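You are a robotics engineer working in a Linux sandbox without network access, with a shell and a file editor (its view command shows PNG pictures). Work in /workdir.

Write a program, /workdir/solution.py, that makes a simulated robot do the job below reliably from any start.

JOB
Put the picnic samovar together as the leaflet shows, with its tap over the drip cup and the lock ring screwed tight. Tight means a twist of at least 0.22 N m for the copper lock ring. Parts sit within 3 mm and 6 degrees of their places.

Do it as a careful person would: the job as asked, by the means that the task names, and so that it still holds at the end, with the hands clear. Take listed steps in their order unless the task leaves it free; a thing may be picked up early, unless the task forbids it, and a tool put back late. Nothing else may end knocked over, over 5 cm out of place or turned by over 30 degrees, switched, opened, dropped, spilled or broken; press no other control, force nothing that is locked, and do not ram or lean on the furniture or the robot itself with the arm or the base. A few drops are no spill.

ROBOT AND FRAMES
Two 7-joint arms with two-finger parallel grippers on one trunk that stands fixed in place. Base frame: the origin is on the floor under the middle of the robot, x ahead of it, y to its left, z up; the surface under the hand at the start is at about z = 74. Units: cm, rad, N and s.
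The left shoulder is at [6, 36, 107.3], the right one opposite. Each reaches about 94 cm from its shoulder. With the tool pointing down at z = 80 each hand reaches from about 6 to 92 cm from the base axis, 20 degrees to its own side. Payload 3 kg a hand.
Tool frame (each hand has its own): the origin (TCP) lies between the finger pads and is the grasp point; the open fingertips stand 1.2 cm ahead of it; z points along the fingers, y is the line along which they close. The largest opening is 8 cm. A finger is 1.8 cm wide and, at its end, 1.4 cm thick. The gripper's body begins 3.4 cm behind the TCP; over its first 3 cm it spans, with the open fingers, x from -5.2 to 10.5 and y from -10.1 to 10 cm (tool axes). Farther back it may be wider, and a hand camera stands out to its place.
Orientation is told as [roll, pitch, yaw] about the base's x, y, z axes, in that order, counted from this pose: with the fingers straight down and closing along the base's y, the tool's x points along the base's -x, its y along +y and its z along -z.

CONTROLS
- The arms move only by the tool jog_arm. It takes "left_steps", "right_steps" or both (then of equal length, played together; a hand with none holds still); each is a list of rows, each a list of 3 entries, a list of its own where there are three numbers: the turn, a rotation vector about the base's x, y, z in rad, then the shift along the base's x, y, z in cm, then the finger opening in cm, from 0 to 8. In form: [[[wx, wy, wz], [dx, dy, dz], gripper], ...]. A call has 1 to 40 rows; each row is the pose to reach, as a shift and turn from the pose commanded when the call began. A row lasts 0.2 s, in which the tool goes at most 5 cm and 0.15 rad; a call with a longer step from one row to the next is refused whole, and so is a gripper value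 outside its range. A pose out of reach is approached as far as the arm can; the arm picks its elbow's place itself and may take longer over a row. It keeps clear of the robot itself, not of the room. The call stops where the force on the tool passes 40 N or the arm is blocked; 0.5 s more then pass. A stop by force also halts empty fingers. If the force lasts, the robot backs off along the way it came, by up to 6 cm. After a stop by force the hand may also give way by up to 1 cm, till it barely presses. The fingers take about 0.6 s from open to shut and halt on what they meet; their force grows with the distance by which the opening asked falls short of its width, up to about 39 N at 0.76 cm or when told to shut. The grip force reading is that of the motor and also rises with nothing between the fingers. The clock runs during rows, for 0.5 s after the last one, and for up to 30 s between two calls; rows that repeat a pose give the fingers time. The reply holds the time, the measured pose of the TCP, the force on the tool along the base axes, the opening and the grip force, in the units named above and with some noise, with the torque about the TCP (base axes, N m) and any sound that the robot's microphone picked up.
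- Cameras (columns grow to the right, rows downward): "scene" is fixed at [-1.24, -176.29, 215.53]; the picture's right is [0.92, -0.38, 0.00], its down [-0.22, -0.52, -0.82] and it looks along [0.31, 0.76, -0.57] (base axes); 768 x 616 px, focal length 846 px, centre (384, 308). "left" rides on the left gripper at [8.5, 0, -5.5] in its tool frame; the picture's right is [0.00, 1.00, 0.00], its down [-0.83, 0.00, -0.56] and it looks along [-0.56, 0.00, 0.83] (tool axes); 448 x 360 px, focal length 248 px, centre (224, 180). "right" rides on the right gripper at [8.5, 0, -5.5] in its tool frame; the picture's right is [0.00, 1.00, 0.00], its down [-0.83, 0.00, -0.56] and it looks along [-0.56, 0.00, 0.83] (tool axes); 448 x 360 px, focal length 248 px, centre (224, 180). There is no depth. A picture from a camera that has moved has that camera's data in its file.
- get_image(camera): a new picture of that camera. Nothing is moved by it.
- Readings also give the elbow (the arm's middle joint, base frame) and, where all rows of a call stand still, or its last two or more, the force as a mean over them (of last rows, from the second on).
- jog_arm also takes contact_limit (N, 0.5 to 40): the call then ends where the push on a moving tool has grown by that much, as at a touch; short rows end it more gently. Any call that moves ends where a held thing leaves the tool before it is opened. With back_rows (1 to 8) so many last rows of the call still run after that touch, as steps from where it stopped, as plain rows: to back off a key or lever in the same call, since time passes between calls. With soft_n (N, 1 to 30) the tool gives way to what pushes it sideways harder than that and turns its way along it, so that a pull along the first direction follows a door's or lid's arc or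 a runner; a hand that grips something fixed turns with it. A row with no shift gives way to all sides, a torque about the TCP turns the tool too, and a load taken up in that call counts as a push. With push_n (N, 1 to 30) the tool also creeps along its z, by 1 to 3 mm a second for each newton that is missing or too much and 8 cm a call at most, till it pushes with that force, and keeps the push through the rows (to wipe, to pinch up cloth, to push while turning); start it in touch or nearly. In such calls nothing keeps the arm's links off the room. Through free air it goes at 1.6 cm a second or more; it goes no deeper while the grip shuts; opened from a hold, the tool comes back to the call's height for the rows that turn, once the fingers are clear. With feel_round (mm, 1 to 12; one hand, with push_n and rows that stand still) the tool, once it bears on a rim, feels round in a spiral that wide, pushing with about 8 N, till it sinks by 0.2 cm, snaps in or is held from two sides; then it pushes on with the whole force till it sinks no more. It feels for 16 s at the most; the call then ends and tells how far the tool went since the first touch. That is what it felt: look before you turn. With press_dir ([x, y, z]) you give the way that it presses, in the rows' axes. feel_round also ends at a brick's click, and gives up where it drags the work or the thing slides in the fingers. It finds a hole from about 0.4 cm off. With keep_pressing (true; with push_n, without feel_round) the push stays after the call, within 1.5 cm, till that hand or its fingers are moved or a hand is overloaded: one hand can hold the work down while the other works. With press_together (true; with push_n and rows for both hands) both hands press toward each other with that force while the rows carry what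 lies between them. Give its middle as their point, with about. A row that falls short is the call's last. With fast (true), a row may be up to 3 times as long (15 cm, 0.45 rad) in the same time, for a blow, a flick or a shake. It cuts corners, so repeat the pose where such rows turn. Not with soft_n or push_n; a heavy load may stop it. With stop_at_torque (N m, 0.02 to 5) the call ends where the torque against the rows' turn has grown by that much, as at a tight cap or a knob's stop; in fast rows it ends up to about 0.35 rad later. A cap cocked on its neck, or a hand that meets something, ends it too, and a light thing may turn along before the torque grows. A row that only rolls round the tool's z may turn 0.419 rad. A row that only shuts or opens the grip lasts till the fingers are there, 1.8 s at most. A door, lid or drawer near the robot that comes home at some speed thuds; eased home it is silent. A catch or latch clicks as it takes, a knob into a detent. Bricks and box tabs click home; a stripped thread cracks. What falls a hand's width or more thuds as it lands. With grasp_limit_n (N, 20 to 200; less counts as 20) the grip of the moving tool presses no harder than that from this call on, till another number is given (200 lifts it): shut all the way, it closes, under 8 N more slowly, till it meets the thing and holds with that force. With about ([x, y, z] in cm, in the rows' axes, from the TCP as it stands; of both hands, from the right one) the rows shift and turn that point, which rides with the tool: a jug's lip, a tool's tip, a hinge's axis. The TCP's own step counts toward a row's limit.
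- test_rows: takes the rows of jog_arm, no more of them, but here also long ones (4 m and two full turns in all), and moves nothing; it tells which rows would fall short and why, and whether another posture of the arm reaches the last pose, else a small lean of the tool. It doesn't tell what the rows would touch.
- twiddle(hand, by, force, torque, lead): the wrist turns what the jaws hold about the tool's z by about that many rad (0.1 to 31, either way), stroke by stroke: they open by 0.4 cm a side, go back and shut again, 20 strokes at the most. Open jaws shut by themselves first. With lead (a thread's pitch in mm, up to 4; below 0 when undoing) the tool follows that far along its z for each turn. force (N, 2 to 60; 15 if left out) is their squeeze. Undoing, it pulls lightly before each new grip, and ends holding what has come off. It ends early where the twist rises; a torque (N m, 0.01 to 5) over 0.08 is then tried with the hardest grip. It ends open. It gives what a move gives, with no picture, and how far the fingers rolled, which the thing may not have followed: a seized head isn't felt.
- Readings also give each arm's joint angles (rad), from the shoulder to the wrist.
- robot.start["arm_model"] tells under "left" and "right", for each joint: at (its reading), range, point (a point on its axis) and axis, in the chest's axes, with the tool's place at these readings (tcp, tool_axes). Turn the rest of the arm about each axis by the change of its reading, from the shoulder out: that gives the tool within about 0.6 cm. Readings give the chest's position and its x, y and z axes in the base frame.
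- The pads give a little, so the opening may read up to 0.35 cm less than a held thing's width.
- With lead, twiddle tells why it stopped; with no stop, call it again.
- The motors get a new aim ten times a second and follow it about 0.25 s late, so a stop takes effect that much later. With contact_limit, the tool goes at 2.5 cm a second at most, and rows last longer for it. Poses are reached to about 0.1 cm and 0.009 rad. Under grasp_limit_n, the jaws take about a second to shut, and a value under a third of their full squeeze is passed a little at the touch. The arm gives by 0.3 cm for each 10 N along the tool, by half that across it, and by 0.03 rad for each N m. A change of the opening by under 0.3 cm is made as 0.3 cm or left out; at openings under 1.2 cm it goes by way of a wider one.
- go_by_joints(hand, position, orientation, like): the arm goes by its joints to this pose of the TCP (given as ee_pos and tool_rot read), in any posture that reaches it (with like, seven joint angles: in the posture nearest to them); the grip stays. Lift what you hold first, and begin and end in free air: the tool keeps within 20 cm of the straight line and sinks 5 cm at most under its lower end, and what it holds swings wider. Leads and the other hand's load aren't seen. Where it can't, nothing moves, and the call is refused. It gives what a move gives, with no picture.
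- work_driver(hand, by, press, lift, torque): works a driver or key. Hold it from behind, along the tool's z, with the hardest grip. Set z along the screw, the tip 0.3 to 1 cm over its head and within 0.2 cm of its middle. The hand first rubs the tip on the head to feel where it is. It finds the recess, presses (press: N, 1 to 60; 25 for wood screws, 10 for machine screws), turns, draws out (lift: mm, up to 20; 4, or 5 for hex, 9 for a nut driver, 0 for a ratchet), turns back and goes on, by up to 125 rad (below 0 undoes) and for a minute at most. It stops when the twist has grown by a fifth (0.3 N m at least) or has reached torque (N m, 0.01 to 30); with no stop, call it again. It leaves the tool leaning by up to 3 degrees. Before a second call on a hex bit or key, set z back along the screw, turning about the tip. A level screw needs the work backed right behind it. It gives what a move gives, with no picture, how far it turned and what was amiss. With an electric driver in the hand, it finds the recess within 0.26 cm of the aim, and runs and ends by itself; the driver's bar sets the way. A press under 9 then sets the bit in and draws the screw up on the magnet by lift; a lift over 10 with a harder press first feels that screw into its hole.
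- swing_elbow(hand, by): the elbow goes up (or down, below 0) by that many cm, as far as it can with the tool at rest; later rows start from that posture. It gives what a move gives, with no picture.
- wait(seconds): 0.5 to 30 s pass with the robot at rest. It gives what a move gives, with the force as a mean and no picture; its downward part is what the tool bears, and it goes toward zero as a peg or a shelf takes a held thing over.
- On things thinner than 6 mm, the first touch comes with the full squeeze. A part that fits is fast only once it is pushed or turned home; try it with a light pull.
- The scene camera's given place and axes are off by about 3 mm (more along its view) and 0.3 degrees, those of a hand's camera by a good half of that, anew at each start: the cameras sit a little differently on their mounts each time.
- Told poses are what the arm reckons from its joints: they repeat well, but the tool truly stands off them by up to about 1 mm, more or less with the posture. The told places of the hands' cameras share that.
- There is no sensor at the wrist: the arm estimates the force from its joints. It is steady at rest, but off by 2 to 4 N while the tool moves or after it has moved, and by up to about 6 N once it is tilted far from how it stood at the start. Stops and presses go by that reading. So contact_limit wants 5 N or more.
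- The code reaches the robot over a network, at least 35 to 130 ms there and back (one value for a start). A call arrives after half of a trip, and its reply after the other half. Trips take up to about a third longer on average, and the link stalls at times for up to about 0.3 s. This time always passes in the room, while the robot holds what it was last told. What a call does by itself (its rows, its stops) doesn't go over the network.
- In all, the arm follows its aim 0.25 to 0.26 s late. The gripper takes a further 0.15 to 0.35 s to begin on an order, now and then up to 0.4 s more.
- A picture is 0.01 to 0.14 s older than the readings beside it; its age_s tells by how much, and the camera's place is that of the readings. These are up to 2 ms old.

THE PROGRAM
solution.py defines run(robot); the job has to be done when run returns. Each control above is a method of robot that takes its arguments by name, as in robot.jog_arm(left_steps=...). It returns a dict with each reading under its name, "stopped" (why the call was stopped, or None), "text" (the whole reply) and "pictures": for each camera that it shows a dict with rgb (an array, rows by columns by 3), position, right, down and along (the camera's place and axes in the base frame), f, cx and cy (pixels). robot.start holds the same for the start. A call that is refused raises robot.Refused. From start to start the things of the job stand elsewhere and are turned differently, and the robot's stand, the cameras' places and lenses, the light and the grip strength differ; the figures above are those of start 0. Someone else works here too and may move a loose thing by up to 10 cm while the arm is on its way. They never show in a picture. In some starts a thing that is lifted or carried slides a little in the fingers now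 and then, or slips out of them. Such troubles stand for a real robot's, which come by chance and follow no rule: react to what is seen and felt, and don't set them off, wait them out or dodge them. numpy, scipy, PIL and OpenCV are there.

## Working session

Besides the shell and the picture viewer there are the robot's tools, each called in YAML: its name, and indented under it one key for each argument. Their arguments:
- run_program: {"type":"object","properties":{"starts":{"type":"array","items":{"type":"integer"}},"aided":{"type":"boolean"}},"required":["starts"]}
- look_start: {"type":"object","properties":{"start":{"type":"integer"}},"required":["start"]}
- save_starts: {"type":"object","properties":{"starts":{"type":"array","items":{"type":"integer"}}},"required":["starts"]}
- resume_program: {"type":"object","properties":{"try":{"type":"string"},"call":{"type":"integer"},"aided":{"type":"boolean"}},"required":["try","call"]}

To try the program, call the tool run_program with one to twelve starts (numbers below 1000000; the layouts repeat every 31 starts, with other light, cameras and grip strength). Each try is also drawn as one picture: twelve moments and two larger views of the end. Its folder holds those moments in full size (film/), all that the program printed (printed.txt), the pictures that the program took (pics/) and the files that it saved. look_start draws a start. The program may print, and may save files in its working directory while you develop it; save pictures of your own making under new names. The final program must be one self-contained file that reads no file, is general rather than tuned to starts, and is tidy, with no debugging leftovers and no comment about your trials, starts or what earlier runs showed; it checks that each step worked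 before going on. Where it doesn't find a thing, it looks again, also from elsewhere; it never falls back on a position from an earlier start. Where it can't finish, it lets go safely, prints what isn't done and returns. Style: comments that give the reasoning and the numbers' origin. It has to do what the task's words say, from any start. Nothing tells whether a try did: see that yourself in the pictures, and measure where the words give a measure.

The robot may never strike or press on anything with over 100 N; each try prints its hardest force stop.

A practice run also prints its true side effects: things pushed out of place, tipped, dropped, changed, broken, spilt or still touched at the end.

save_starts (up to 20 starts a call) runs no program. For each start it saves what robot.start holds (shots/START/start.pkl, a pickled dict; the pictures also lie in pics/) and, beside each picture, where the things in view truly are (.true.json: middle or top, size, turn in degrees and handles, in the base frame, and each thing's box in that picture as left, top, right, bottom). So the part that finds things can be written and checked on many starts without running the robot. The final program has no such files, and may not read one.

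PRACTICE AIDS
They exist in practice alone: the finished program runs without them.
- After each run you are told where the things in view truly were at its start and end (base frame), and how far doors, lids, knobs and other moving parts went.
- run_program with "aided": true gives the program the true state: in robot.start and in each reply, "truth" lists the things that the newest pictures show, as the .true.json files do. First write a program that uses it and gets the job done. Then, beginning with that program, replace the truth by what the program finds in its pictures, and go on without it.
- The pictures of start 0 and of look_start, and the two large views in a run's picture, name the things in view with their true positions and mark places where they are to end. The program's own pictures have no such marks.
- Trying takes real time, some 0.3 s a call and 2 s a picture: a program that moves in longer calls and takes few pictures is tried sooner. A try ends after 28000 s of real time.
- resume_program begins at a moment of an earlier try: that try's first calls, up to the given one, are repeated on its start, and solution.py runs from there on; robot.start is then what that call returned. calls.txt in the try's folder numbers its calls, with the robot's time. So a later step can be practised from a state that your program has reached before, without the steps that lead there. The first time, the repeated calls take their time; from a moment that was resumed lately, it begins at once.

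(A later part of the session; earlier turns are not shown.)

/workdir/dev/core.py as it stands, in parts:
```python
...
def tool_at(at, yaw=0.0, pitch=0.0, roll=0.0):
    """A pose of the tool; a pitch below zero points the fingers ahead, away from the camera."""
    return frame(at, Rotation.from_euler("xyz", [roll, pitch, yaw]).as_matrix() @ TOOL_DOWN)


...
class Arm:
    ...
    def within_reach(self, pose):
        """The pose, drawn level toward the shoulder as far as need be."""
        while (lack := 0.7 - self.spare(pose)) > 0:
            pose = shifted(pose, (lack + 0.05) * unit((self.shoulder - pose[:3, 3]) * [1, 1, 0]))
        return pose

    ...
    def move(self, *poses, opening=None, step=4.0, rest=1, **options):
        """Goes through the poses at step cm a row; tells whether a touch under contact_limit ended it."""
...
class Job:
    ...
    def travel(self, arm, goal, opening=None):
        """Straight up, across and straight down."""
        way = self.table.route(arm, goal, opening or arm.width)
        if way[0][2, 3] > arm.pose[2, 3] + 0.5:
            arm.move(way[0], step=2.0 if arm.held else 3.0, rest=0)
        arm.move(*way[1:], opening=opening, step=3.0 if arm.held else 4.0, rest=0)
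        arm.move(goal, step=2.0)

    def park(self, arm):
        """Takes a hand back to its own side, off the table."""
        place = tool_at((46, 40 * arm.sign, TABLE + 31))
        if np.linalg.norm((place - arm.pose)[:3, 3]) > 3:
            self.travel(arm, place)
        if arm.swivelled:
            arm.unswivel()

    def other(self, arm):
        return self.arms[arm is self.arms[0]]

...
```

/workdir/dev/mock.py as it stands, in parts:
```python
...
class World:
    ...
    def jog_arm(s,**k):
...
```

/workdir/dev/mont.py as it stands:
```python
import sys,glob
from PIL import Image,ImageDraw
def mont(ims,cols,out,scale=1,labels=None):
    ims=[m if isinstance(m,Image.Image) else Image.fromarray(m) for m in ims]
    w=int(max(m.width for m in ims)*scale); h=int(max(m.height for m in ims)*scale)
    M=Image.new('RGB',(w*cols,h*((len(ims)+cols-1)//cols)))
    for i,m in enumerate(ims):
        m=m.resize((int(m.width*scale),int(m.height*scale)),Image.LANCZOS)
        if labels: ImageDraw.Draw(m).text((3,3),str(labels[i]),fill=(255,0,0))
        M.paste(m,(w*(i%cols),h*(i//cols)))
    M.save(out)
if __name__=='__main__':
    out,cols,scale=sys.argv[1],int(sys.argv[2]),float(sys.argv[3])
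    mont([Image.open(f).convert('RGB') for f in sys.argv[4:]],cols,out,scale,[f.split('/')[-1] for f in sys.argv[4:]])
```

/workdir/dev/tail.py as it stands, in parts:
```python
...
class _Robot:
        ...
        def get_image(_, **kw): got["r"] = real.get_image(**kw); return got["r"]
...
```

```bash
cd /workdir && sed -n 600,715p runs/052_start101/log.txt | cut -c1-170 | grep -v "jog_" | grep -v "sup 0\.[0-2]"; cat runs/052_start101/printed.txt | head
```

```text
[314   593]   look 72 left
[318   598]   look 73 left
[321   601]   look 74 left
[321   601]     fit key [72, 73, 74] s0.25 sup 0.64 sh 0.97 n271 [64.57  5.16 83.3 ] h-16.0 t30.8 d[-0.07 -0.11  0.11] ERR [-0.93 -1.04  0.8 ] h-4.0 tt31
[321   601]     fit key [72, 73, 74] s0.25 sup 0.63 sh 0.96 n270 [64.58  5.15 83.29] h164.6 t30.8 d[-0.16  0.12  0.23] ERR [-0.92 -1.05  0.79] h176.6 tt31
[321   601]     fit key [72, 73, 74] s0.25 sup 0.61 sh 1.00 n281 [64.59  5.2  83.3 ] h163.5 t30.0 d[ 0.16 -0.03 -0.35] ERR [-0.91 -1.    0.8 ] h175.5 tt31
[321   601]     fit key [72, 73, 74] s0.25 sup 0.41 sh 1.00 n267 [65.6   7.93 83.06] h-23.0 t21.4 d[-0.48  0.24 -0.11] ERR [0.1  1.73 0.56] h-11.0 tt31
[321   601]     fit key [72, 73, 74] s0.25 sup 0.31 sh 0.92 n284 [65.52  6.24 85.13] h10.5 t130.5 d[-0.05  0.01 -0.05] ERR [0.02 0.04 2.63] h22.5 tt31
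[321   601]     fit key [72, 73, 74] s0.25 sup 0.36 sh 0.89 n260 [65.45  5.63 85.8 ] h-39.0 t148.2 d[ 0.  -0.2  0. ] ERR [-0.05 -0.57  3.3 ] h-27.0 tt31
[321   601]     fit key [72, 73, 74] s0.25 sup 0.40 sh 0.92 n260 [64.3   5.15 83.27] h146.0 t35.9 d[-0.38  0.34  0.37] ERR [-1.2  -1.05  0.77] h158.0 tt31
[321   601]     fit key [72, 73, 74] s0.25 sup 0.63 sh 0.93 n266 [64.51  5.18 83.31] h-17.1 t31.2 d[0.21 0.12 0.15] ERR [-0.99 -1.02  0.81] h-5.1 tt31
[321   601] STUDIED key [64.57  5.16 83.3 ] h-16.0 t30.8 42s TRUE (array([65.5,  6.2, 82.5]), 31, 321)
[321   601] INSPECT tank 
[325   612]   look 75 left
[325   612]     fit foot [75] s0.1 sup 0.69 sh 0.48 n458 [73.32  5.1  73.99] h-0.3 t0.0 d[ 0.08 -0.   -0.01] ERR [ 0.24 -0.1  -0.01] h-0.3 tt0
[325   612]     fit tank [75] s0.15 sup 0.33 sh 0.66 n583 [73.21  5.03 79.13] h-13.2 t0.4 d[-0.11 -0.06 -0.07] ERR [ 0.04 -0.07 -0.07] h-11.2 tt0
[325   612]     fit tank [75] s0.15 sup 0.61 sh 0.67 n603 [73.18  5.   79.12] h-2.1 t0.7 d[-0.14 -0.1  -0.08] ERR [ 0.01 -0.1  -0.08] h-0.1 tt0
[325   612]     fit tank [75] s0.15 sup 0.62 sh 0.66 n596 [73.19  5.01 79.12] h-2.0 t0.5 d[-0.13 -0.08 -0.08] ERR [ 0.02 -0.09 -0.08] h0.0 tt0
[325   612]     fit tank [75] s0.15 sup 0.58 sh 0.66 n586 [73.13  5.05 79.14] h-1.7 t0.8 d[-0.19 -0.05 -0.06] ERR [-0.04 -0.05 -0.06] h0.3 tt0
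[325   612]     fit tank [75] s0.15 sup 0.35 sh 0.66 n595 [73.26  5.05 79.12] h6.3 t0.3 d[-0.06 -0.04 -0.08] ERR [ 0.09 -0.05 -0.08] h8.3 tt0
[325   612] CHECK_SEAT tank off [-0.03 -0.03 -0.  ] askew -1.7
[326   612]   test every row is in reach
[327   612]   test every row is in reach
[328   612]   test right hand would fall short: row 4, 5, 6, 7 (row 4: the arm would meet the other arm; shor
[329   612]   test every row is in reach
[330   612]   test every row is in reach
[331   612]   test right hand would fall short: row 4, 5, 6, 7 (row 4: the arm would meet the other arm; shor
[332   612]   test every row is in reach
[333   612]   test every row is in reach
[334   612]   test right hand would fall short: row 4, 5, 6, 7 (row 4: the arm would meet the other arm; shor
[335   612]   test every row is in reach
[336   612]   test every row is in reach
[337   612]   test right hand would fall short: row 4, 5, 6, 7 (row 4: the arm would meet the other arm; shor
[338   612]   test every row is in reach
[339   612]   test every row is in reach
[340   612]   test right hand would fall short: row 4, 5, 6, 7 (row 4: the arm would meet the other arm; shor
[341   612]   test every row is in reach
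[342   612]   test every row is in reach
[342   612] PLAN key cost 5.0 left grasp [-0.09 -0.37 -0.31] w2.46 put [-0.1  -0.64  0.23] goal [64.69  5.31 81.8 ] h-1.1 t0.0
[345   618]   look 76 left
[345   618]     fit key [76] s0.175 sup 0.68 sh 0.90 n84 [64.75  5.19 83.13] h-15.6 t29.4 d[ 0.18  0.03 -0.17] ERR [-0.75 -1.01  0.63] h-3.6 tt31
[345   618] GRASP key  
[347   621]   look 77 left
[347   621]     fit key [77] s0.05 sup 0.74 sh 0.92 n87 [64.74  5.2  83.21] h-15.5 t29.4 d[-0.    0.02  0.08] ERR [-0.76 -1.    0.71] h-3.5 tt31
[349   623]   look 78 left
[349   623]     fit key [78] s0.05 sup 0.73 sh 0.90 n71 [64.74  5.21 83.24] h-15.3 t29.5 d[-0.01  0.01  0.03] ERR [-0.76 -0.99  0.74] h-3.3 tt31
[349   623]     watch key:0.77/0.9 pot:0.55/1.0 foot:0.56/0.5
[351   626] WAY_OUT [0. 0. 0.]
[351   626] PUT left 
[355   631]   look 79 left
[355   631]     fit key* [79] s0.06 sup 0.57 sh 0.95 n75 [64.57  5.28 87.26] h-0.9 t0.4 d[-0.07 -0.06 -0.02] ERR [-0.03 -0.02  0.16] h-0.9 tt3
[355   631]     fit key* [79] s0.35 sup 0.59 sh 0.95 n75 [64.47  5.29 87.26] h-0.6 t0.8 d[-0.16 -0.05 -0.02] ERR [-0.13 -0.01  0.16] h-0.6 tt3
[355   631]     fit tank [79] s0.2 sup 0.58 sh 0.72 n570 [73.2   5.08 79.18] h-1.7 t0.0 d[ 0.01  0.07 -0.02] ERR [ 0.03 -0.06 -0.02] h-0.7 tt0
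[357   632]   look 80 left
[357   632]     fit key* [80] s0.06 sup 0.61 sh 0.95 n75 [64.67  5.29 84.65] h-1.4 t0.2 d[-0.04  0.   -0.05] ERR [-0.13 -0.01  0.05] h-1.4 tt3
[357   632]     fit key* [80] s0.35 sup 0.65 sh 0.95 n75 [64.71  5.3  84.6 ] h-0.8 t1.8 d[ 0.    0.02 -0.1 ] ERR [-0.09  0.    0.  ] h-0.8 tt3
[357   632]     fit tank [79, 80] s0.08 sup 0.58 sh 0.81 n1081 [73.19  5.08 79.17] h-1.7 t0.0 d[-0.01 -0.01 -0.03] ERR [ 0.02 -0.07 -0.03] h-0.7 tt0
[359   637] LET_GO left 
[361   640] INSPECT key left
[365   650]   go_b l 0 {'position': [46.06, 40.03, 105.03], 'orientation': [0, 0, 0], 'like': [0, -0.4, 0, 2.55, 0, 1.0, 0]} [46.03, 40.03, 105.04] [-0.002, -0.002, 0.0] 
[368   654]   look 81 left
[371   659]   look 82 left
[371   659]     fit tank [81, 82] s0.1 sup 0.58 sh 0.56 n950 [73.17  5.08 79.15] h-1.5 t0.0 d[-0.02  0.01 -0.05] ERR [ 0.   -0.07 -0.05] h-0.5 tt0
[371   659]     fit key [81, 82] s0.15 sup 0.63 sh 0.83 n140 [64.67  5.34 81.86] h0.0 t0.3 d[-0.    0.03  0.06] ERR [-0.03  0.04  0.06] h0.0 tt0
[371   659]     fit key [81, 82] s0.15 sup 0.64 sh 0.83 n140 [64.66  5.34 81.86] h0.4 t0.3 d[-0.01  0.03  0.06] ERR [-0.04  0.04  0.06] h0.4 tt0
[371   659]     fit key [81, 82] s0.15 sup 0.65 sh 0.83 n140 [64.66  5.34 81.86] h1.1 t0.3 d[-0.01  0.03  0.06] ERR [-0.04  0.04  0.06] h1.1 tt0
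[371   659]     fit key [81, 82] s0.15 sup 0.63 sh 0.83 n140 [64.66  5.34 81.86] h179.2 t0.3 d[-0.    0.03  0.06] ERR [-0.04  0.04  0.06] h179.2 tt0
[371   659]     fit key [81, 82] s0.15 sup 0.61 sh 0.83 n140 [64.66  5.34 81.85] h179.5 t0.3 d[-0.    0.03  0.05] ERR [-0.04  0.04  0.05] h179.5 tt0
[371   659] CHECK_SEAT key off [-0.01  0.03  0.  ] askew 2.0
[371   659] STAND_UP crown
[371   659] PLAN crown cost 0.9 right grasp [ 0.79 -0.1   0.  ] w5.74 put [ 0.51 -0.1   0.  ] goal [73.17  5.08 93.7 ] h-15.9 t0.0
the key is not to be seen in its seat; trying again
calls 443 time 777.6 pictures 102
```

```bash
cd /workdir && sed -n 232,248p runs/052_start101/calls.txt | cut -c1-200; cat > solution.py <<'E'
def run(robot):
    for cam in ("scene", "left"):
        r = robot.get_image(camera=cam)
        for o in r["truth"]:
            if o["name"] in ("tap key", "samovar tank", "copper lock ring", "samovar foot"):
                print(cam, o["name"], o["centre"], o["yaw"], o["tilt"])
E
```

```text
232 430.6 s jog_arm
233 432.2 s jog_arm
234 439.2 s jog_arm
235 441.6 s jog_arm
236 446.2 s jog_arm
237 448.5 s jog_arm
238 455.6 s jog_arm
239 459.1 s jog_arm
240 460.9 s jog_arm
241 462.1 s jog_arm
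242 471.7 s jog_arm
243 474.7 s jog_arm
244 477.1 s jog_arm
245 478.5 s jog_arm
246 480.3 s jog_arm
247 481.9 s jog_arm
248 483.5 s jog_arm
```

resume_program:
  try: "052_start101"
  call: 238
  aided: true

```text
start 101: the program ran to its end; ended at 456 s after 2 calls; force stops 0; side effects: none; picture: runs/053_start101/film.png
truly, at the start (base frame, cm): samovar foot middle [68.7, 3.7, 77.0], turned -77.0 degrees; ash drawer middle [66.7, -22.4, 75.6], turned -93.0 degrees; samovar tank middle [77.5, 42.3, 82.5], turned -95.0 degrees; iron grate middle [72.4, 30.2, 76.0], turned -95.0 degrees; samovar ring lid middle [84.6, -34.0, 75.9], turned -93.0 degrees; tap key middle [63.4, 30.9, 77.2], turned -95.0 degrees; brass drip cup middle [63.5, 37.9, 75.9], turned -95.0 degrees; samovar crown middle [74.5, -35.4, 76.1], turned -93.0 degrees; blue china cover middle [66.0, -34.4, 76.1], turned -93.0 degrees; blue china pot middle [79.8, -21.5, 77.5], turned -93.0 degrees; copper lock ring middle [63.9, 46.4, 75.2], turned -95.0 degrees; samovar tank tray middle [74.1, 38.5, 74.9], turned -95.0 degrees; china teapot tray middle [76.4, -27.5, 74.7], turned -93.0 degrees
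truly, at the end (base frame, cm): samovar foot middle [68.9, 5.2, 77.0], turned -90.0 degrees; ash drawer middle [73.2, 3.0, 75.4], turned -90.0 degrees; samovar tank middle [70.4, 5.3, 87.1], turned -91.0 degrees; samovar ring lid middle [73.4, 5.2, 91.2], turned -49.0 degrees; tap key middle [65.8, 6.0, 85.5], turned -96.0 degrees; brass drip cup middle [62.2, 5.2, 75.7], turned -152.0 degrees; copper lock ring middle [73.3, 5.2, 93.2], turned 12.0 degrees; china teapot tray middle [76.4, -27.5, 74.7], turned -93.0 degrees; samovar leaflet middle [106.8, 11.0, 87.3], turned -98.0 degrees; samovar tank tray middle [74.1, 38.5, 74.9], turned -95.0 degrees
scene samovar foot [68.9, 5.2, 77.0] -90.0 0
scene samovar tank [70.4, 5.3, 87.1] -91.0 0
scene tap key [65.8, 6.0, 85.5] -96.0 32
scene copper lock ring [73.3, 5.2, 93.2] 12.0 0
left samovar foot [68.9, 5.2, 77.0] -90.0 0
left samovar tank [70.4, 5.3, 87.1] -91.0 0
left tap key [65.8, 6.0, 85.5] -96.0 32
left copper lock ring [73.3, 5.2, 93.2] 12.0 0
```

resume_program:
  try: "052_start101"
  call: 236
  aided: true

```text
start 101: the program ran to its end; ended at 446 s after 2 calls; force stops 0; side effects: picnic samovar ring is still touched; picture: runs/054_start101/film.png
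truly, at the start (base frame, cm): samovar foot middle [68.7, 3.7, 77.0], turned -77.0 degrees; ash drawer middle [66.7, -22.4, 75.6], turned -93.0 degrees; samovar tank middle [77.5, 42.3, 82.5], turned -95.0 degrees; iron grate middle [72.4, 30.2, 76.0], turned -95.0 degrees; samovar ring lid middle [84.6, -34.0, 75.9], turned -93.0 degrees; tap key middle [63.4, 30.9, 77.2], turned -95.0 degrees; brass drip cup middle [63.5, 37.9, 75.9], turned -95.0 degrees; samovar crown middle [74.5, -35.4, 76.1], turned -93.0 degrees; blue china cover middle [66.0, -34.4, 76.1], turned -93.0 degrees; blue china pot middle [79.8, -21.5, 77.5], turned -93.0 degrees; copper lock ring middle [63.9, 46.4, 75.2], turned -95.0 degrees; samovar tank tray middle [74.1, 38.5, 74.9], turned -95.0 degrees; china teapot tray middle [76.4, -27.5, 74.7], turned -93.0 degrees
truly, at the end (base frame, cm): samovar foot middle [68.9, 5.2, 77.0], turned -90.0 degrees; samovar tank middle [70.5, 5.3, 87.3], turned -91.0 degrees; samovar ring lid middle [73.6, 5.2, 91.4], turned -49.0 degrees; tap key middle [65.9, 6.0, 85.7], turned -97.0 degrees; brass drip cup middle [62.2, 5.2, 75.7], turned -152.0 degrees; copper lock ring middle [73.5, 5.2, 93.3], turned 11.0 degrees; china teapot tray middle [76.4, -27.5, 74.7], turned -93.0 degrees; samovar leaflet middle [106.8, 11.0, 87.3], turned -98.0 degrees; samovar tank tray middle [74.1, 38.5, 74.9], turned -95.0 degrees
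scene samovar foot [68.9, 5.2, 77.0] -90.0 0
scene samovar tank [70.5, 5.3, 87.2] -91.0 1
scene tap key [65.9, 6.0, 85.7] -97.0 32
scene copper lock ring [73.5, 5.2, 93.3] 11.0 1
left samovar foot [68.9, 5.2, 77.0] -90.0 0
left samovar tank [70.5, 5.3, 87.3] -91.0 1
left tap key [65.9, 6.0, 85.7] -97.0 32
left copper lock ring [73.5, 5.2, 93.3] 11.0 1
```

resume_program:
  try: "052_start101"
  call: 235
  aided: true

```text
start 101: the program ran to its end; ended at 442 s after 2 calls; force stops 0; side effects: picnic samovar ring is still touched; picture: runs/055_start101/film.png
truly, at the start (base frame, cm): samovar foot middle [68.7, 3.7, 77.0], turned -77.0 degrees; ash drawer middle [66.7, -22.4, 75.6], turned -93.0 degrees; samovar tank middle [77.5, 42.3, 82.5], turned -95.0 degrees; iron grate middle [72.4, 30.2, 76.0], turned -95.0 degrees; samovar ring lid middle [84.6, -34.0, 75.9], turned -93.0 degrees; tap key middle [63.4, 30.9, 77.2], turned -95.0 degrees; brass drip cup middle [63.5, 37.9, 75.9], turned -95.0 degrees; samovar crown middle [74.5, -35.4, 76.1], turned -93.0 degrees; blue china cover middle [66.0, -34.4, 76.1], turned -93.0 degrees; blue china pot middle [79.8, -21.5, 77.5], turned -93.0 degrees; copper lock ring middle [63.9, 46.4, 75.2], turned -95.0 degrees; samovar tank tray middle [74.1, 38.5, 74.9], turned -95.0 degrees; china teapot tray middle [76.4, -27.5, 74.7], turned -93.0 degrees
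truly, at the end (base frame, cm): samovar foot middle [68.7, 5.2, 77.0], turned -91.0 degrees; ash drawer middle [72.9, 3.0, 75.4], turned -91.0 degrees; samovar tank middle [70.1, 5.2, 87.1], turned -90.0 degrees; samovar ring lid middle [73.0, 5.2, 91.2], turned -49.0 degrees; tap key middle [64.5, 5.1, 84.4], turned -92.0 degrees; brass drip cup middle [62.0, 5.2, 75.7], turned -155.0 degrees; copper lock ring middle [73.0, 5.2, 93.3], turned -121.0 degrees; china teapot tray middle [76.4, -27.5, 74.7], turned -93.0 degrees; samovar leaflet middle [106.8, 11.0, 87.3], turned -98.0 degrees; samovar tank tray middle [74.1, 38.5, 74.9], turned -95.0 degrees
scene samovar foot [68.7, 5.2, 77.0] -91.0 0
scene samovar tank [70.1, 5.2, 87.1] -90.0 0
scene tap key [64.5, 5.1, 84.4] -92.0 0
scene copper lock ring [73.0, 5.2, 93.3] -121.0 0
left samovar foot [68.7, 5.2, 77.0] -91.0 0
left samovar tank [70.1, 5.2, 87.1] -90.0 0
left tap key [64.5, 5.1, 84.4] -92.0 0
left copper lock ring [73.0, 5.2, 93.3] -121.0 0
```

```bash
cd /workdir && cat > solution.py <<'E'
import numpy as np
def show(robot):
    r = robot.get_image(camera="left")
    print("   ", [(o["name"][-4:], o["centre"], o["yaw"], o["tilt"]) for o in r["truth"] if o["name"] in ("tap key", "samovar tank", "copper lock ring", "samovar foot")])
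def run(robot):
    lead = 0.2 / (2 * np.pi)
    for k in range(7):
        rows = [[[0, 0, -a], [0, 0, -lead * a], 0] for a in (0.293, 0.586, 0.586)]
        r = robot.jog_arm(left_steps=rows, fast=True, stop_at_torque=0.5)
        print(r["left_ee_pos"], r["left_tool_rot"], r["left_contact_force"], r["left_torque"], r["left_width"], r["right_contact_force"], r["stopped"])
        show(robot)
E
for d in runs/050_* runs/052_*; do echo -n "$d: "; grep "'fast': True" $d/log.txt | awk '{for(i=1;i<=NF;i++) if($i=="w") printf "%s ", $(i+1)}'; echo; done
```

```text
runs/050_start74: 5.58 5.54 5.38 5.5 5.54 
runs/050_start75: 5.42 5.53 5.57 5.57 5.53 
runs/050_start76: 5.41 5.51 5.54 5.58 5.54 
runs/050_start77: 5.4 5.47 5.54 5.58 5.57 
runs/050_start78: 5.5 5.57 5.57 5.54 5.41 
runs/050_start79: 5.49 5.56 5.58 5.53 5.41 
runs/050_start80: 5.56 5.56 5.53 5.4 5.51 
runs/050_start81: 5.4 5.51 5.55 5.59 5.55 
runs/050_start93: 5.43 5.52 5.57 5.58 5.54 
runs/050_start94: 5.54 5.4 5.47 5.54 5.58 
runs/050_start95: 5.58 5.55 5.49 5.4 5.49 
runs/050_start96: 5.51 5.54 5.58 5.54 5.47 
runs/052_start100: 5.41 5.51 5.54 5.58 5.54 
runs/052_start101: 5.5 5.57 5.57 5.41 5.47 
runs/052_start102: 5.39 5.48 5.54 5.59 5.54 
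runs/052_start103: 5.58 5.41 5.49 5.56 5.58 
runs/052_start104: 5.41 5.48 5.54 5.58 5.54 
runs/052_start105: 5.41 5.49 5.54 5.56 5.54 
runs/052_start106: 5.46 5.54 5.57 5.57 5.52 
runs/052_start107: 5.47 5.4 5.51 5.54 5.58 
runs/052_start108: 5.4 5.47 5.52 5.57 5.57 
runs/052_start97: 5.4 5.47 5.55 5.58 5.55 
runs/052_start98: 5.57 5.5 5.4 5.47 5.54 
runs/052_start99: 5.56 5.56 5.4 5.48 5.54 
```

resume_program:
  try: "052_start101"
  call: 235
  aided: true

```text
start 101: the program ran to its end; ended at 451 s after 14 calls; force stops 0; side effects: picnic samovar ring is still touched; picnic samovar tank is still touched; picture: runs/056_start101/film.png
truly, at the start (base frame, cm): samovar foot middle [68.7, 3.7, 77.0], turned -77.0 degrees; ash drawer middle [66.7, -22.4, 75.6], turned -93.0 degrees; samovar tank middle [77.5, 42.3, 82.5], turned -95.0 degrees; iron grate middle [72.4, 30.2, 76.0], turned -95.0 degrees; samovar ring lid middle [84.6, -34.0, 75.9], turned -93.0 degrees; tap key middle [63.4, 30.9, 77.2], turned -95.0 degrees; brass drip cup middle [63.5, 37.9, 75.9], turned -95.0 degrees; samovar crown middle [74.5, -35.4, 76.1], turned -93.0 degrees; blue china cover middle [66.0, -34.4, 76.1], turned -93.0 degrees; blue china pot middle [79.8, -21.5, 77.5], turned -93.0 degrees; copper lock ring middle [63.9, 46.4, 75.2], turned -95.0 degrees; samovar tank tray middle [74.1, 38.5, 74.9], turned -95.0 degrees; china teapot tray middle [76.4, -27.5, 74.7], turned -93.0 degrees
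truly, at the end (base frame, cm): samovar foot middle [68.7, 5.2, 77.0], turned -91.0 degrees; ash drawer middle [72.9, 3.0, 75.4], turned -91.0 degrees; samovar tank middle [70.1, 5.2, 87.1], turned -90.0 degrees; samovar ring lid middle [73.0, 5.2, 91.2], turned -49.0 degrees; tap key middle [64.5, 5.1, 84.4], turned -92.0 degrees; brass drip cup middle [62.0, 5.2, 75.7], turned -155.0 degrees; copper lock ring middle [73.0, 5.2, 93.2], turned 5.0 degrees; china teapot tray middle [76.4, -27.5, 74.7], turned -93.0 degrees; samovar leaflet middle [106.8, 11.0, 87.3], turned -98.0 degrees; samovar tank tray middle [74.1, 38.5, 74.9], turned -95.0 degrees
[73.07, 5.2, 93.99] [0.002, -0.007, 0.308] [0.2, -0.6, 0.4] [0.01, -0.09, 0.24] 5.54 [-0.1, 3.1, 0.6] None
    [('foot', [68.7, 5.2, 77.0], -91.0, 0), ('tank', [70.1, 5.2, 87.1], -90.0, 0), (' key', [64.5, 5.1, 84.4], -92.0, 0), ('ring', [73.0, 5.2, 93.3], -154.0, 0)]
[73.07, 5.18, 93.97] [0.002, -0.007, -0.276] [-1.4, -0.5, 0.6] [0.06, -0.17, 0.1] 5.54 [-0.1, 3.2, 0.6] None
    [('foot', [68.7, 5.2, 77.0], -91.0, 0), ('tank', [70.1, 5.2, 87.1], -90.0, 0), (' key', [64.5, 5.1, 84.4], -92.0, 0), ('ring', [73.0, 5.2, 93.3], 172.0, 0)]
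[73.04, 5.15, 93.92] [0.002, -0.009, -0.862] [0.2, -0.9, 0.3] [-0.02, -0.06, 0.2] 5.54 [-0.2, 3.0, 0.3] None
    [('foot', [68.7, 5.2, 77.0], -91.0, 0), ('tank', [70.1, 5.2, 87.1], -90.0, 0), (' key', [64.5, 5.1, 84.4], -92.0, 0), ('ring', [73.0, 5.2, 93.3], 139.0, 0)]
[73.02, 5.15, 93.9] [0.002, -0.002, -1.451] [-1.4, -0.8, 0.4] [0.08, -0.14, 0.17] 5.5 [-0.5, 3.2, 0.5] None
    [('foot', [68.7, 5.2, 77.0], -91.0, 0), ('tank', [70.1, 5.2, 87.1], -90.0, 0), (' key', [64.5, 5.1, 84.4], -92.0, 0), ('ring', [73.0, 5.2, 93.2], 105.0, 0)]
[73.0, 5.15, 93.89] [0.002, 0.0, -2.037] [-2.2, -0.2, 0.5] [0.01, -0.32, 0.1] 5.5 [-0.2, 3.2, 0.3] None
    [('foot', [68.7, 5.2, 77.0], -91.0, 0), ('tank', [70.1, 5.2, 87.1], -90.0, 0), (' key', [64.5, 5.1, 84.4], -92.0, 0), ('ring', [73.0, 5.2, 93.2], 72.0, 0)]
[73.0, 5.17, 93.87] [0.0, -0.002, -2.623] [0.3, 0.4, -0.9] [0.05, -0.09, 0.03] 5.5 [-0.6, 3.2, 0.6] None
    [('foot', [68.7, 5.2, 77.0], -91.0, 0), ('tank', [70.1, 5.2, 87.1], -90.0, 0), (' key', [64.5, 5.1, 84.4], -92.0, 0), ('ring', [73.0, 5.2, 93.2], 38.0, 0)]
[73.01, 5.18, 93.87] [0.0, 0.0, 3.077] [-0.1, 0.4, 0.0] [-0.1, -0.06, 0.05] 5.5 [-0.7, 3.0, 0.7] None
    [('foot', [68.7, 5.2, 77.0], -91.0, 0), ('tank', [70.1, 5.2, 87.1], -90.0, 0), (' key', [64.5, 5.1, 84.4], -92.0, 0), ('ring', [73.0, 5.2, 93.2], 5.0, 0)]
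```

```bash
cd /workdir && ls; ls dev | head -100; ls runs | head -20; cat dev/build.sh dev/mm.sh
```

```text
dev
pics
runs
shots
solution.py
src
start0
a.png
b.png
ba.py
body.py
build.sh
c.png
cal005.pkl
calib_feat.py
core.py
cov.sh
data.py
drop.py
ed.py
exp10.py
exp_cage.py
exp_lib.py
fit.pkl
fitdims.py
jolts.py
key14.npy
key34.npy
lg.sh
lib0.py
m1.txt
m2.txt
mkdrop.py
mkresume.py
mm.sh
mock.py
mont.py
pads.py
rect.py
sh.py
site0.npy
site11.npy
site12.npy
site13.npy
site2.npy
site3.npy
site4.npy
site5.npy
site6.npy
site7.npy
site8.npy
site9.npy
solution_keep.py
spy.py
src_ctx11
src_ctx4
src_ctx7
src_ctx8
sup.py
sv.py
t.py
t1.py
t2.py
t3.py
t4.py
t5.py
tail.py
taside.py
tcover.py
tkey.py
tplan.py
tsearch.py
tstay.py
x1.py
xh.py
002_start8
003_start0
004_start0
005_start0
006_start0
007_start0
008_start0
009_start0
010_start0
011_start0
013_start0
014_start0
015_start1
015_start2
015_start3
015_start4
016_start1
016_start10
016_start11
016_start12
#!/bin/bash
cd /workdir; cat src/*.py > dev/core.py
if [ "$1" = final ]; then cp dev/core.py solution.py; else cat dev/core.py dev/tail.py > solution.py; fi
python3 -m pyflakes dev/core.py 2>/dev/null; python3 -c "import ast;ast.parse(open('solution.py').read())"
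#!/bin/bash
# mm.sh "drops" : mock on 12 layouts
cd /workdir
timeout 570 python dev/mock.py "${2:-[0,2,3,4,5,6]}" "$1" > dev/m1.txt 2>&1 &
timeout 570 python dev/mock.py "${3:-[7,8,9,10,11,12]}" "$1" > dev/m2.txt 2>&1; wait
cat dev/m1.txt dev/m2.txt | grep -v "set down foot\|trying again" | cut -c1-160
```

```bash
cd /workdir && ls pics | head -30; ls runs/052_start97/film; ls shots | tr '\n' ' '; cat dev/rect.py | head -40
```

```text
00_0s.png
01_55s.png
02_81s.png
03_107s.png
04_135s.png
05_171s.png
06_202s.png
07_257s.png
08_323s.png
09_405s.png
10_502s.png
11_594s.png
0 1 10 11 12 13 14 15 16 17 18 19 2 3 31 32 33 34 35 36 37 38 39 4 40 41 42 43 44 45 46 47 48 49 5 50 6 7 8 9 import pickle,numpy as np,cv2,sys,glob
sys.path.append('dev')
from mont import mont
from scipy.spatial.transform import Rotation as Rot
S=pickle.load(open('runs/005_start0/shots.pkl','rb')); CAL=pickle.load(open('dev/cal005.pkl','rb'))
def cam(s):
    x=CAL[s['cam']]; R=np.c_[s['right'],s['down'],s['along']]
    return s['position']+R@x[:3], R@Rot.from_rotvec(x[3:]).as_matrix()
def rz(a): return Rot.from_euler('z',a,degrees=True).as_matrix()
def rect(i,o,ex,ey,xr,yr,k=40):
    s=S[i]; P,R=cam(s)
    xs=np.arange(xr[0],xr[1],1/k); ys=np.arange(yr[1],yr[0],-1/k)
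    X=np.array(o)+xs[None,:,None]*ex+ys[:,None,None]*ey
    c=(X-P)@R; u=(c[...,0]/c[...,2]*248+223.5).astype(np.float32); v=(c[...,1]/c[...,2]*248+179.5).astype(np.float32)
    im=cv2.remap(s['rgb'],u,v,cv2.INTER_CUBIC); im=(255*(im/255.)**0.75).astype(np.uint8); g=im.copy()
    for x in range(int(np.ceil(xr[0])),int(xr[1])+1):
        a=int(round((x-xr[0])*k)); cv2.line(g,(a,0),(a,len(ys)),(255,0,0) if x==0 else (0,255,255),1); cv2.putText(im,str(x),(a+2,12),0,0.45,(255,0,0),1)
    for y in range(int(np.ceil(yr[0])),int(yr[1])+1):
        a=int(round((yr[1]-y)*k)); cv2.line(g,(0,a),(len(xs),a),(255,0,0) if y==0 else (0,255,255),1); cv2.putText(im,str(y),(2,a-2),0,0.45,(255,0,0),1)
    return cv2.addWeighted(im,0.65,g,0.35,0)
def top(i,o,psi,z,xr,yr,k=40): R=rz(psi); return rect(i,np.array(o)+[0,0,z],R[:,0],R[:,1],xr,yr,k)
def side(i,o,xr,yr,k=40,ex=None):
    P,R=cam(S[i]); d=np.array(o)-P
    if ex is None: ex=np.array([d[1],-d[0],0])/np.hypot(*d[:2])
    return rect(i,o,ex,np.array([0,0,1.]),xr,yr,k)
```

View /workdir/runs/052_start103/film.png

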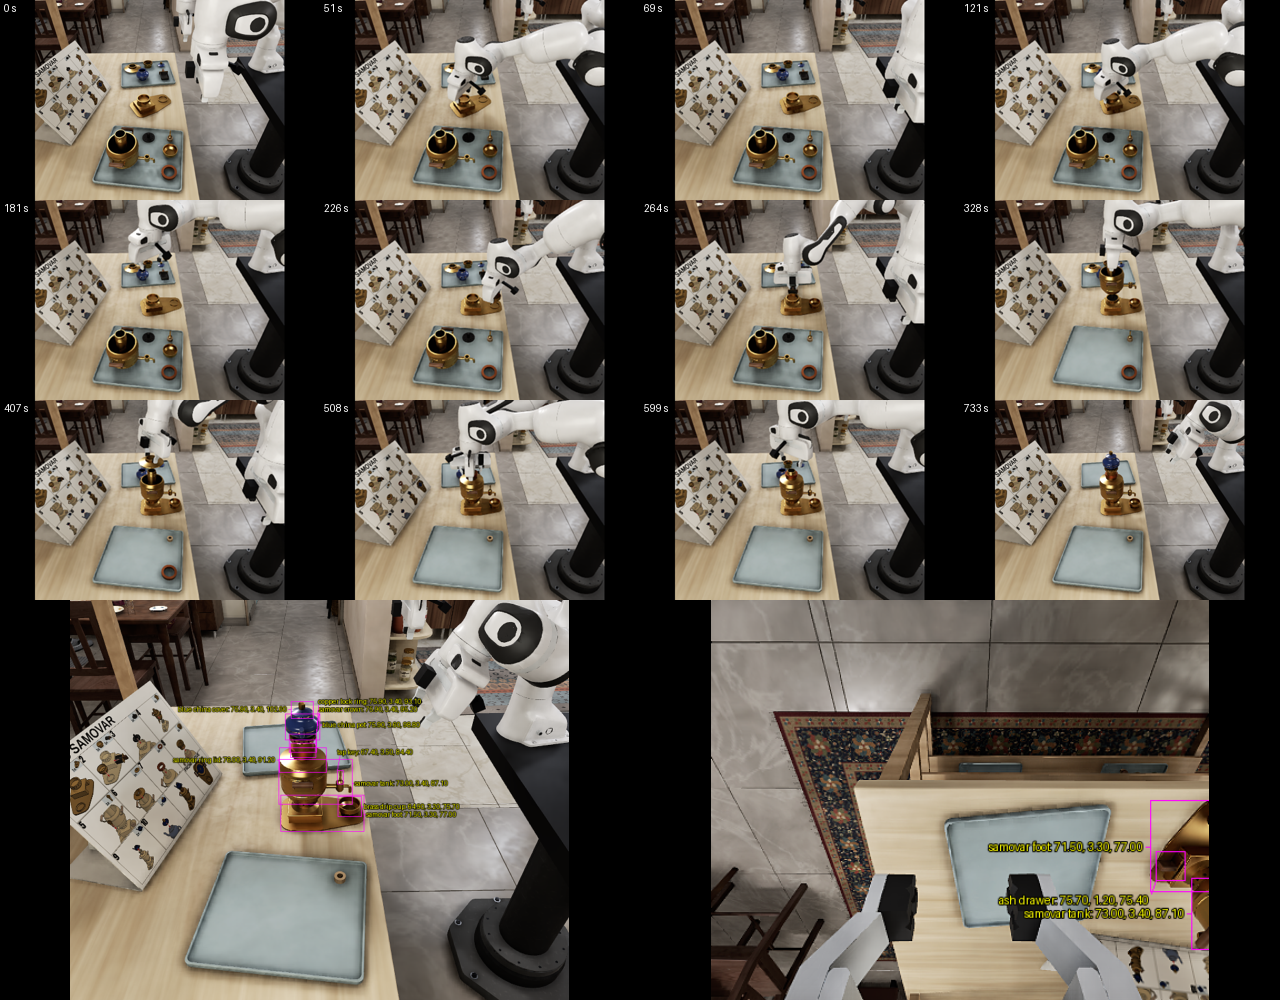

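```bash
cd /workdir && cat src/*.py > solution.py && cat >> solution.py <<'E'


def run(robot):
    from PIL import Image
    job = Job(robot)
    arm = job.arms[0]
    job.park(job.arms[1])
    job.travel(arm, tool_at((66, 5, 112), 0, -0.45))
    r = robot.get_image(camera="left")
    c = [o for o in r["truth"] if "leaflet" in o["name"]][0]["centre"]
    print(c)
    ims = []
    for dy in (10, -10):
        arm.move(arm.within_reach(tool_at((c[0] - 13, c[1] + dy, 104), 0, -0.45)), step=2)
        ims.append(robot.get_image(camera="left")["pictures"]["left"]["rgb"])
    Image.fromarray(np.concatenate(ims, 1)).save("leaf.png")
E
```

```text
(no output)
```

run_program:
  starts: [3,17]
  aided: true

```text
start 3: the program crashed; ended at 7 s after 6 calls; force stops 0; side effects: none; picture: runs/057_start3/film.png
truly, at the start (base frame, cm): samovar foot middle [79.9, 2.2, 77.0], turned -108.0 degrees; ash drawer middle [64.5, -28.9, 75.6], turned -91.0 degrees; samovar tank middle [76.3, 31.7, 82.5], turned -88.0 degrees; iron grate middle [72.8, 19.0, 76.0], turned -88.0 degrees; samovar ring lid middle [82.9, -39.7, 75.9], turned -91.0 degrees; tap key middle [63.8, 18.7, 77.2], turned -88.0 degrees; brass drip cup middle [63.0, 25.6, 75.9], turned -88.0 degrees; samovar crown middle [72.9, -41.6, 76.1], turned -91.0 degrees; blue china cover middle [64.4, -41.0, 76.1], turned -91.0 degrees; blue china pot middle [77.5, -27.4, 77.5], turned -91.0 degrees; copper lock ring middle [62.3, 34.1, 75.2], turned -88.0 degrees; china teapot tray middle [74.5, -33.6, 74.7], turned -91.0 degrees; samovar tank tray middle [73.4, 27.6, 74.9], turned -88.0 degrees
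truly, at the end (base frame, cm): samovar foot middle [79.9, 2.2, 77.0], turned -108.0 degrees; ash drawer middle [64.5, -28.9, 75.6], turned -91.0 degrees; samovar tank middle [76.3, 31.7, 82.5], turned -88.0 degrees; iron grate middle [72.8, 19.0, 76.0], turned -88.0 degrees; samovar ring lid middle [82.9, -39.7, 75.9], turned -91.0 degrees; brass drip cup middle [63.0, 25.6, 75.9], turned -88.0 degrees; samovar crown middle [72.9, -41.6, 76.1], turned -91.0 degrees; blue china cover middle [64.4, -41.0, 76.1], turned -91.0 degrees; blue china pot middle [77.5, -27.4, 77.5], turned -91.0 degrees; copper lock ring middle [62.3, 34.1, 75.2], turned -88.0 degrees; china teapot tray middle [74.5, -33.6, 74.7], turned -91.0 degrees; samovar tank tray middle [73.4, 27.6, 74.9], turned -88.0 degrees
Traceback (most recent call last):
  File "solution.py", line 2139, in run
    c = [o for o in r["truth"] if "leaflet" in o["name"]][0]["centre"]
        ~~~~~~~~~~~~~~~~~~~~~~~~~~~~~~~~~~~~~~~~~~~~~~~~~^^^
IndexError: list index out of range

start 17: the program crashed; ended at 6 s after 5 calls; force stops 0; side effects: none; picture: runs/057_start17/film.png
truly, at the start (base frame, cm): samovar foot middle [68.9, -6.4, 77.0], turned -92.0 degrees; ash drawer middle [64.5, -27.6, 75.6], turned -89.0 degrees; samovar tank middle [77.2, 31.0, 82.5], turned -93.0 degrees; iron grate middle [72.4, 18.8, 76.0], turned -93.0 degrees; samovar ring lid middle [83.1, -37.9, 75.9], turned -89.0 degrees; tap key middle [63.4, 19.3, 77.2], turned -93.0 degrees; brass drip cup middle [63.3, 26.3, 75.9], turned -93.0 degrees; samovar crown middle [73.1, -40.0, 76.1], turned -89.0 degrees; blue china cover middle [64.6, -39.7, 76.1], turned -89.0 degrees; blue china pot middle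 [77.5, -25.8, 77.5], turned -89.0 degrees; copper lock ring middle [63.5, 34.8, 75.2], turned -93.0 degrees; china teapot tray middle [74.5, -32.0, 74.7], turned -89.0 degrees; samovar tank tray middle [73.9, 27.2, 74.9], turned -93.0 degrees
truly, at the end (base frame, cm): samovar foot middle [68.9, -6.4, 77.0], turned -92.0 degrees; ash drawer middle [64.5, -27.6, 75.6], turned -89.0 degrees; samovar tank middle [77.2, 31.0, 82.5], turned -93.0 degrees; iron grate middle [72.4, 18.8, 76.0], turned -93.0 degrees; samovar ring lid middle [83.1, -37.9, 75.9], turned -89.0 degrees; tap key middle [63.4, 19.3, 77.2], turned -93.0 degrees; brass drip cup middle [63.3, 26.3, 75.9], turned -93.0 degrees; samovar crown middle [73.1, -40.0, 76.1], turned -89.0 degrees; blue china cover middle [64.6, -39.7, 76.1], turned -89.0 degrees; blue china pot middle [77.5, -25.8, 77.5], turned -89.0 degrees; copper lock ring middle [63.5, 34.8, 75.2], turned -93.0 degrees; china teapot tray middle [74.5, -32.0, 74.7], turned -89.0 degrees; samovar tank tray middle [73.9, 27.2, 74.9], turned -93.0 degrees
Traceback (most recent call last):
  File "solution.py", line 2139, in run
    c = [o for o in r["truth"] if "leaflet" in o["name"]][0]["centre"]
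        ~~~~~~~~~~~~~~~~~~~~~~~~~~~~~~~~~~~~~~~~~~~~~~~~~^^^
IndexError: list index out of range
```

```bash
cd /workdir && cat src/*.py > solution.py && cat >> solution.py <<'E'


def run(robot):
    from PIL import Image
    job = Job(robot)
    ims = []
    for arm, ys in zip(job.arms, ((16, 4), (-4, -16))):
        job.park(job.other(arm))
        for y in ys:
            job.travel(arm, arm.within_reach(tool_at((86, y, 108), 0, -0.35)))
            ims.append(robot.get_image(camera=arm.side)["pictures"][arm.side]["rgb"][::-1, ::-1])
    Image.fromarray(np.concatenate([np.concatenate(ims[:2], 1), np.concatenate(ims[2:], 1)])).resize((1792, 1440), Image.BICUBIC).save("leaf.png")
E
```

```text
(no output)
```

run_program:
  starts: [3,17]
  aided: true

```text
start 3: the program ran to its end; ended at 22 s after 16 calls; force stops 0; side effects: none; picture: runs/058_start3/film.png
truly, at the start (base frame, cm): samovar foot middle [79.9, 2.2, 77.0], turned -108.0 degrees; ash drawer middle [64.5, -28.9, 75.6], turned -91.0 degrees; samovar tank middle [76.3, 31.7, 82.5], turned -88.0 degrees; iron grate middle [72.8, 19.0, 76.0], turned -88.0 degrees; samovar ring lid middle [82.9, -39.7, 75.9], turned -91.0 degrees; tap key middle [63.8, 18.7, 77.2], turned -88.0 degrees; brass drip cup middle [63.0, 25.6, 75.9], turned -88.0 degrees; samovar crown middle [72.9, -41.6, 76.1], turned -91.0 degrees; blue china cover middle [64.4, -41.0, 76.1], turned -91.0 degrees; blue china pot middle [77.5, -27.4, 77.5], turned -91.0 degrees; copper lock ring middle [62.3, 34.1, 75.2], turned -88.0 degrees; china teapot tray middle [74.5, -33.6, 74.7], turned -91.0 degrees; samovar tank tray middle [73.4, 27.6, 74.9], turned -88.0 degrees
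truly, at the end (base frame, cm): samovar foot middle [79.9, 2.2, 77.0], turned -108.0 degrees; ash drawer middle [64.5, -28.9, 75.6], turned -91.0 degrees; samovar tank middle [76.3, 31.7, 82.5], turned -88.0 degrees; samovar ring lid middle [82.9, -39.7, 75.9], turned -91.0 degrees; samovar crown middle [72.9, -41.6, 76.1], turned -91.0 degrees; blue china cover middle [64.4, -41.0, 76.1], turned -91.0 degrees; blue china pot middle [77.5, -27.4, 77.5], turned -91.0 degrees; samovar leaflet middle [106.9, -11.1, 87.3], turned -89.0 degrees; china teapot tray middle [74.5, -33.6, 74.7], turned -91.0 degrees; samovar tank tray middle [73.4, 27.6, 74.9], turned -88.0 degrees

start 17: the program ran to its end; ended at 20 s after 16 calls; force stops 0; side effects: none; picture: runs/058_start17/film.png
truly, at the start (base frame, cm): samovar foot middle [68.9, -6.4, 77.0], turned -92.0 degrees; ash drawer middle [64.5, -27.6, 75.6], turned -89.0 degrees; samovar tank middle [77.2, 31.0, 82.5], turned -93.0 degrees; iron grate middle [72.4, 18.8, 76.0], turned -93.0 degrees; samovar ring lid middle [83.1, -37.9, 75.9], turned -89.0 degrees; tap key middle [63.4, 19.3, 77.2], turned -93.0 degrees; brass drip cup middle [63.3, 26.3, 75.9], turned -93.0 degrees; samovar crown middle [73.1, -40.0, 76.1], turned -89.0 degrees; blue china cover middle [64.6, -39.7, 76.1], turned -89.0 degrees; blue china pot middle [77.5, -25.8, 77.5], turned -89.0 degrees; copper lock ring middle [63.5, 34.8, 75.2], turned -93.0 degrees; china teapot tray middle [74.5, -32.0, 74.7], turned -89.0 degrees; samovar tank tray middle [73.9, 27.2, 74.9], turned -93.0 degrees
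truly, at the end (base frame, cm): samovar foot middle [68.9, -6.4, 77.0], turned -92.0 degrees; ash drawer middle [64.5, -27.6, 75.6], turned -89.0 degrees; samovar tank middle [77.2, 31.0, 82.5], turned -93.0 degrees; iron grate middle [72.4, 18.8, 76.0], turned -93.0 degrees; samovar ring lid middle [83.1, -37.9, 75.9], turned -89.0 degrees; tap key middle [63.4, 19.3, 77.2], turned -93.0 degrees; brass drip cup middle [63.3, 26.3, 75.9], turned -93.0 degrees; samovar crown middle [73.1, -40.0, 76.1], turned -89.0 degrees; blue china cover middle [64.6, -39.7, 76.1], turned -89.0 degrees; blue china pot middle [77.5, -25.8, 77.5], turned -89.0 degrees; copper lock ring middle [63.5, 34.8, 75.2], turned -93.0 degrees; samovar leaflet middle [104.3, -7.2, 87.3], turned -94.0 degrees; china teapot tray middle [74.5, -32.0, 74.7], turned -89.0 degrees; samovar tank tray middle [73.9, 27.2, 74.9], turned -93.0 degrees
```

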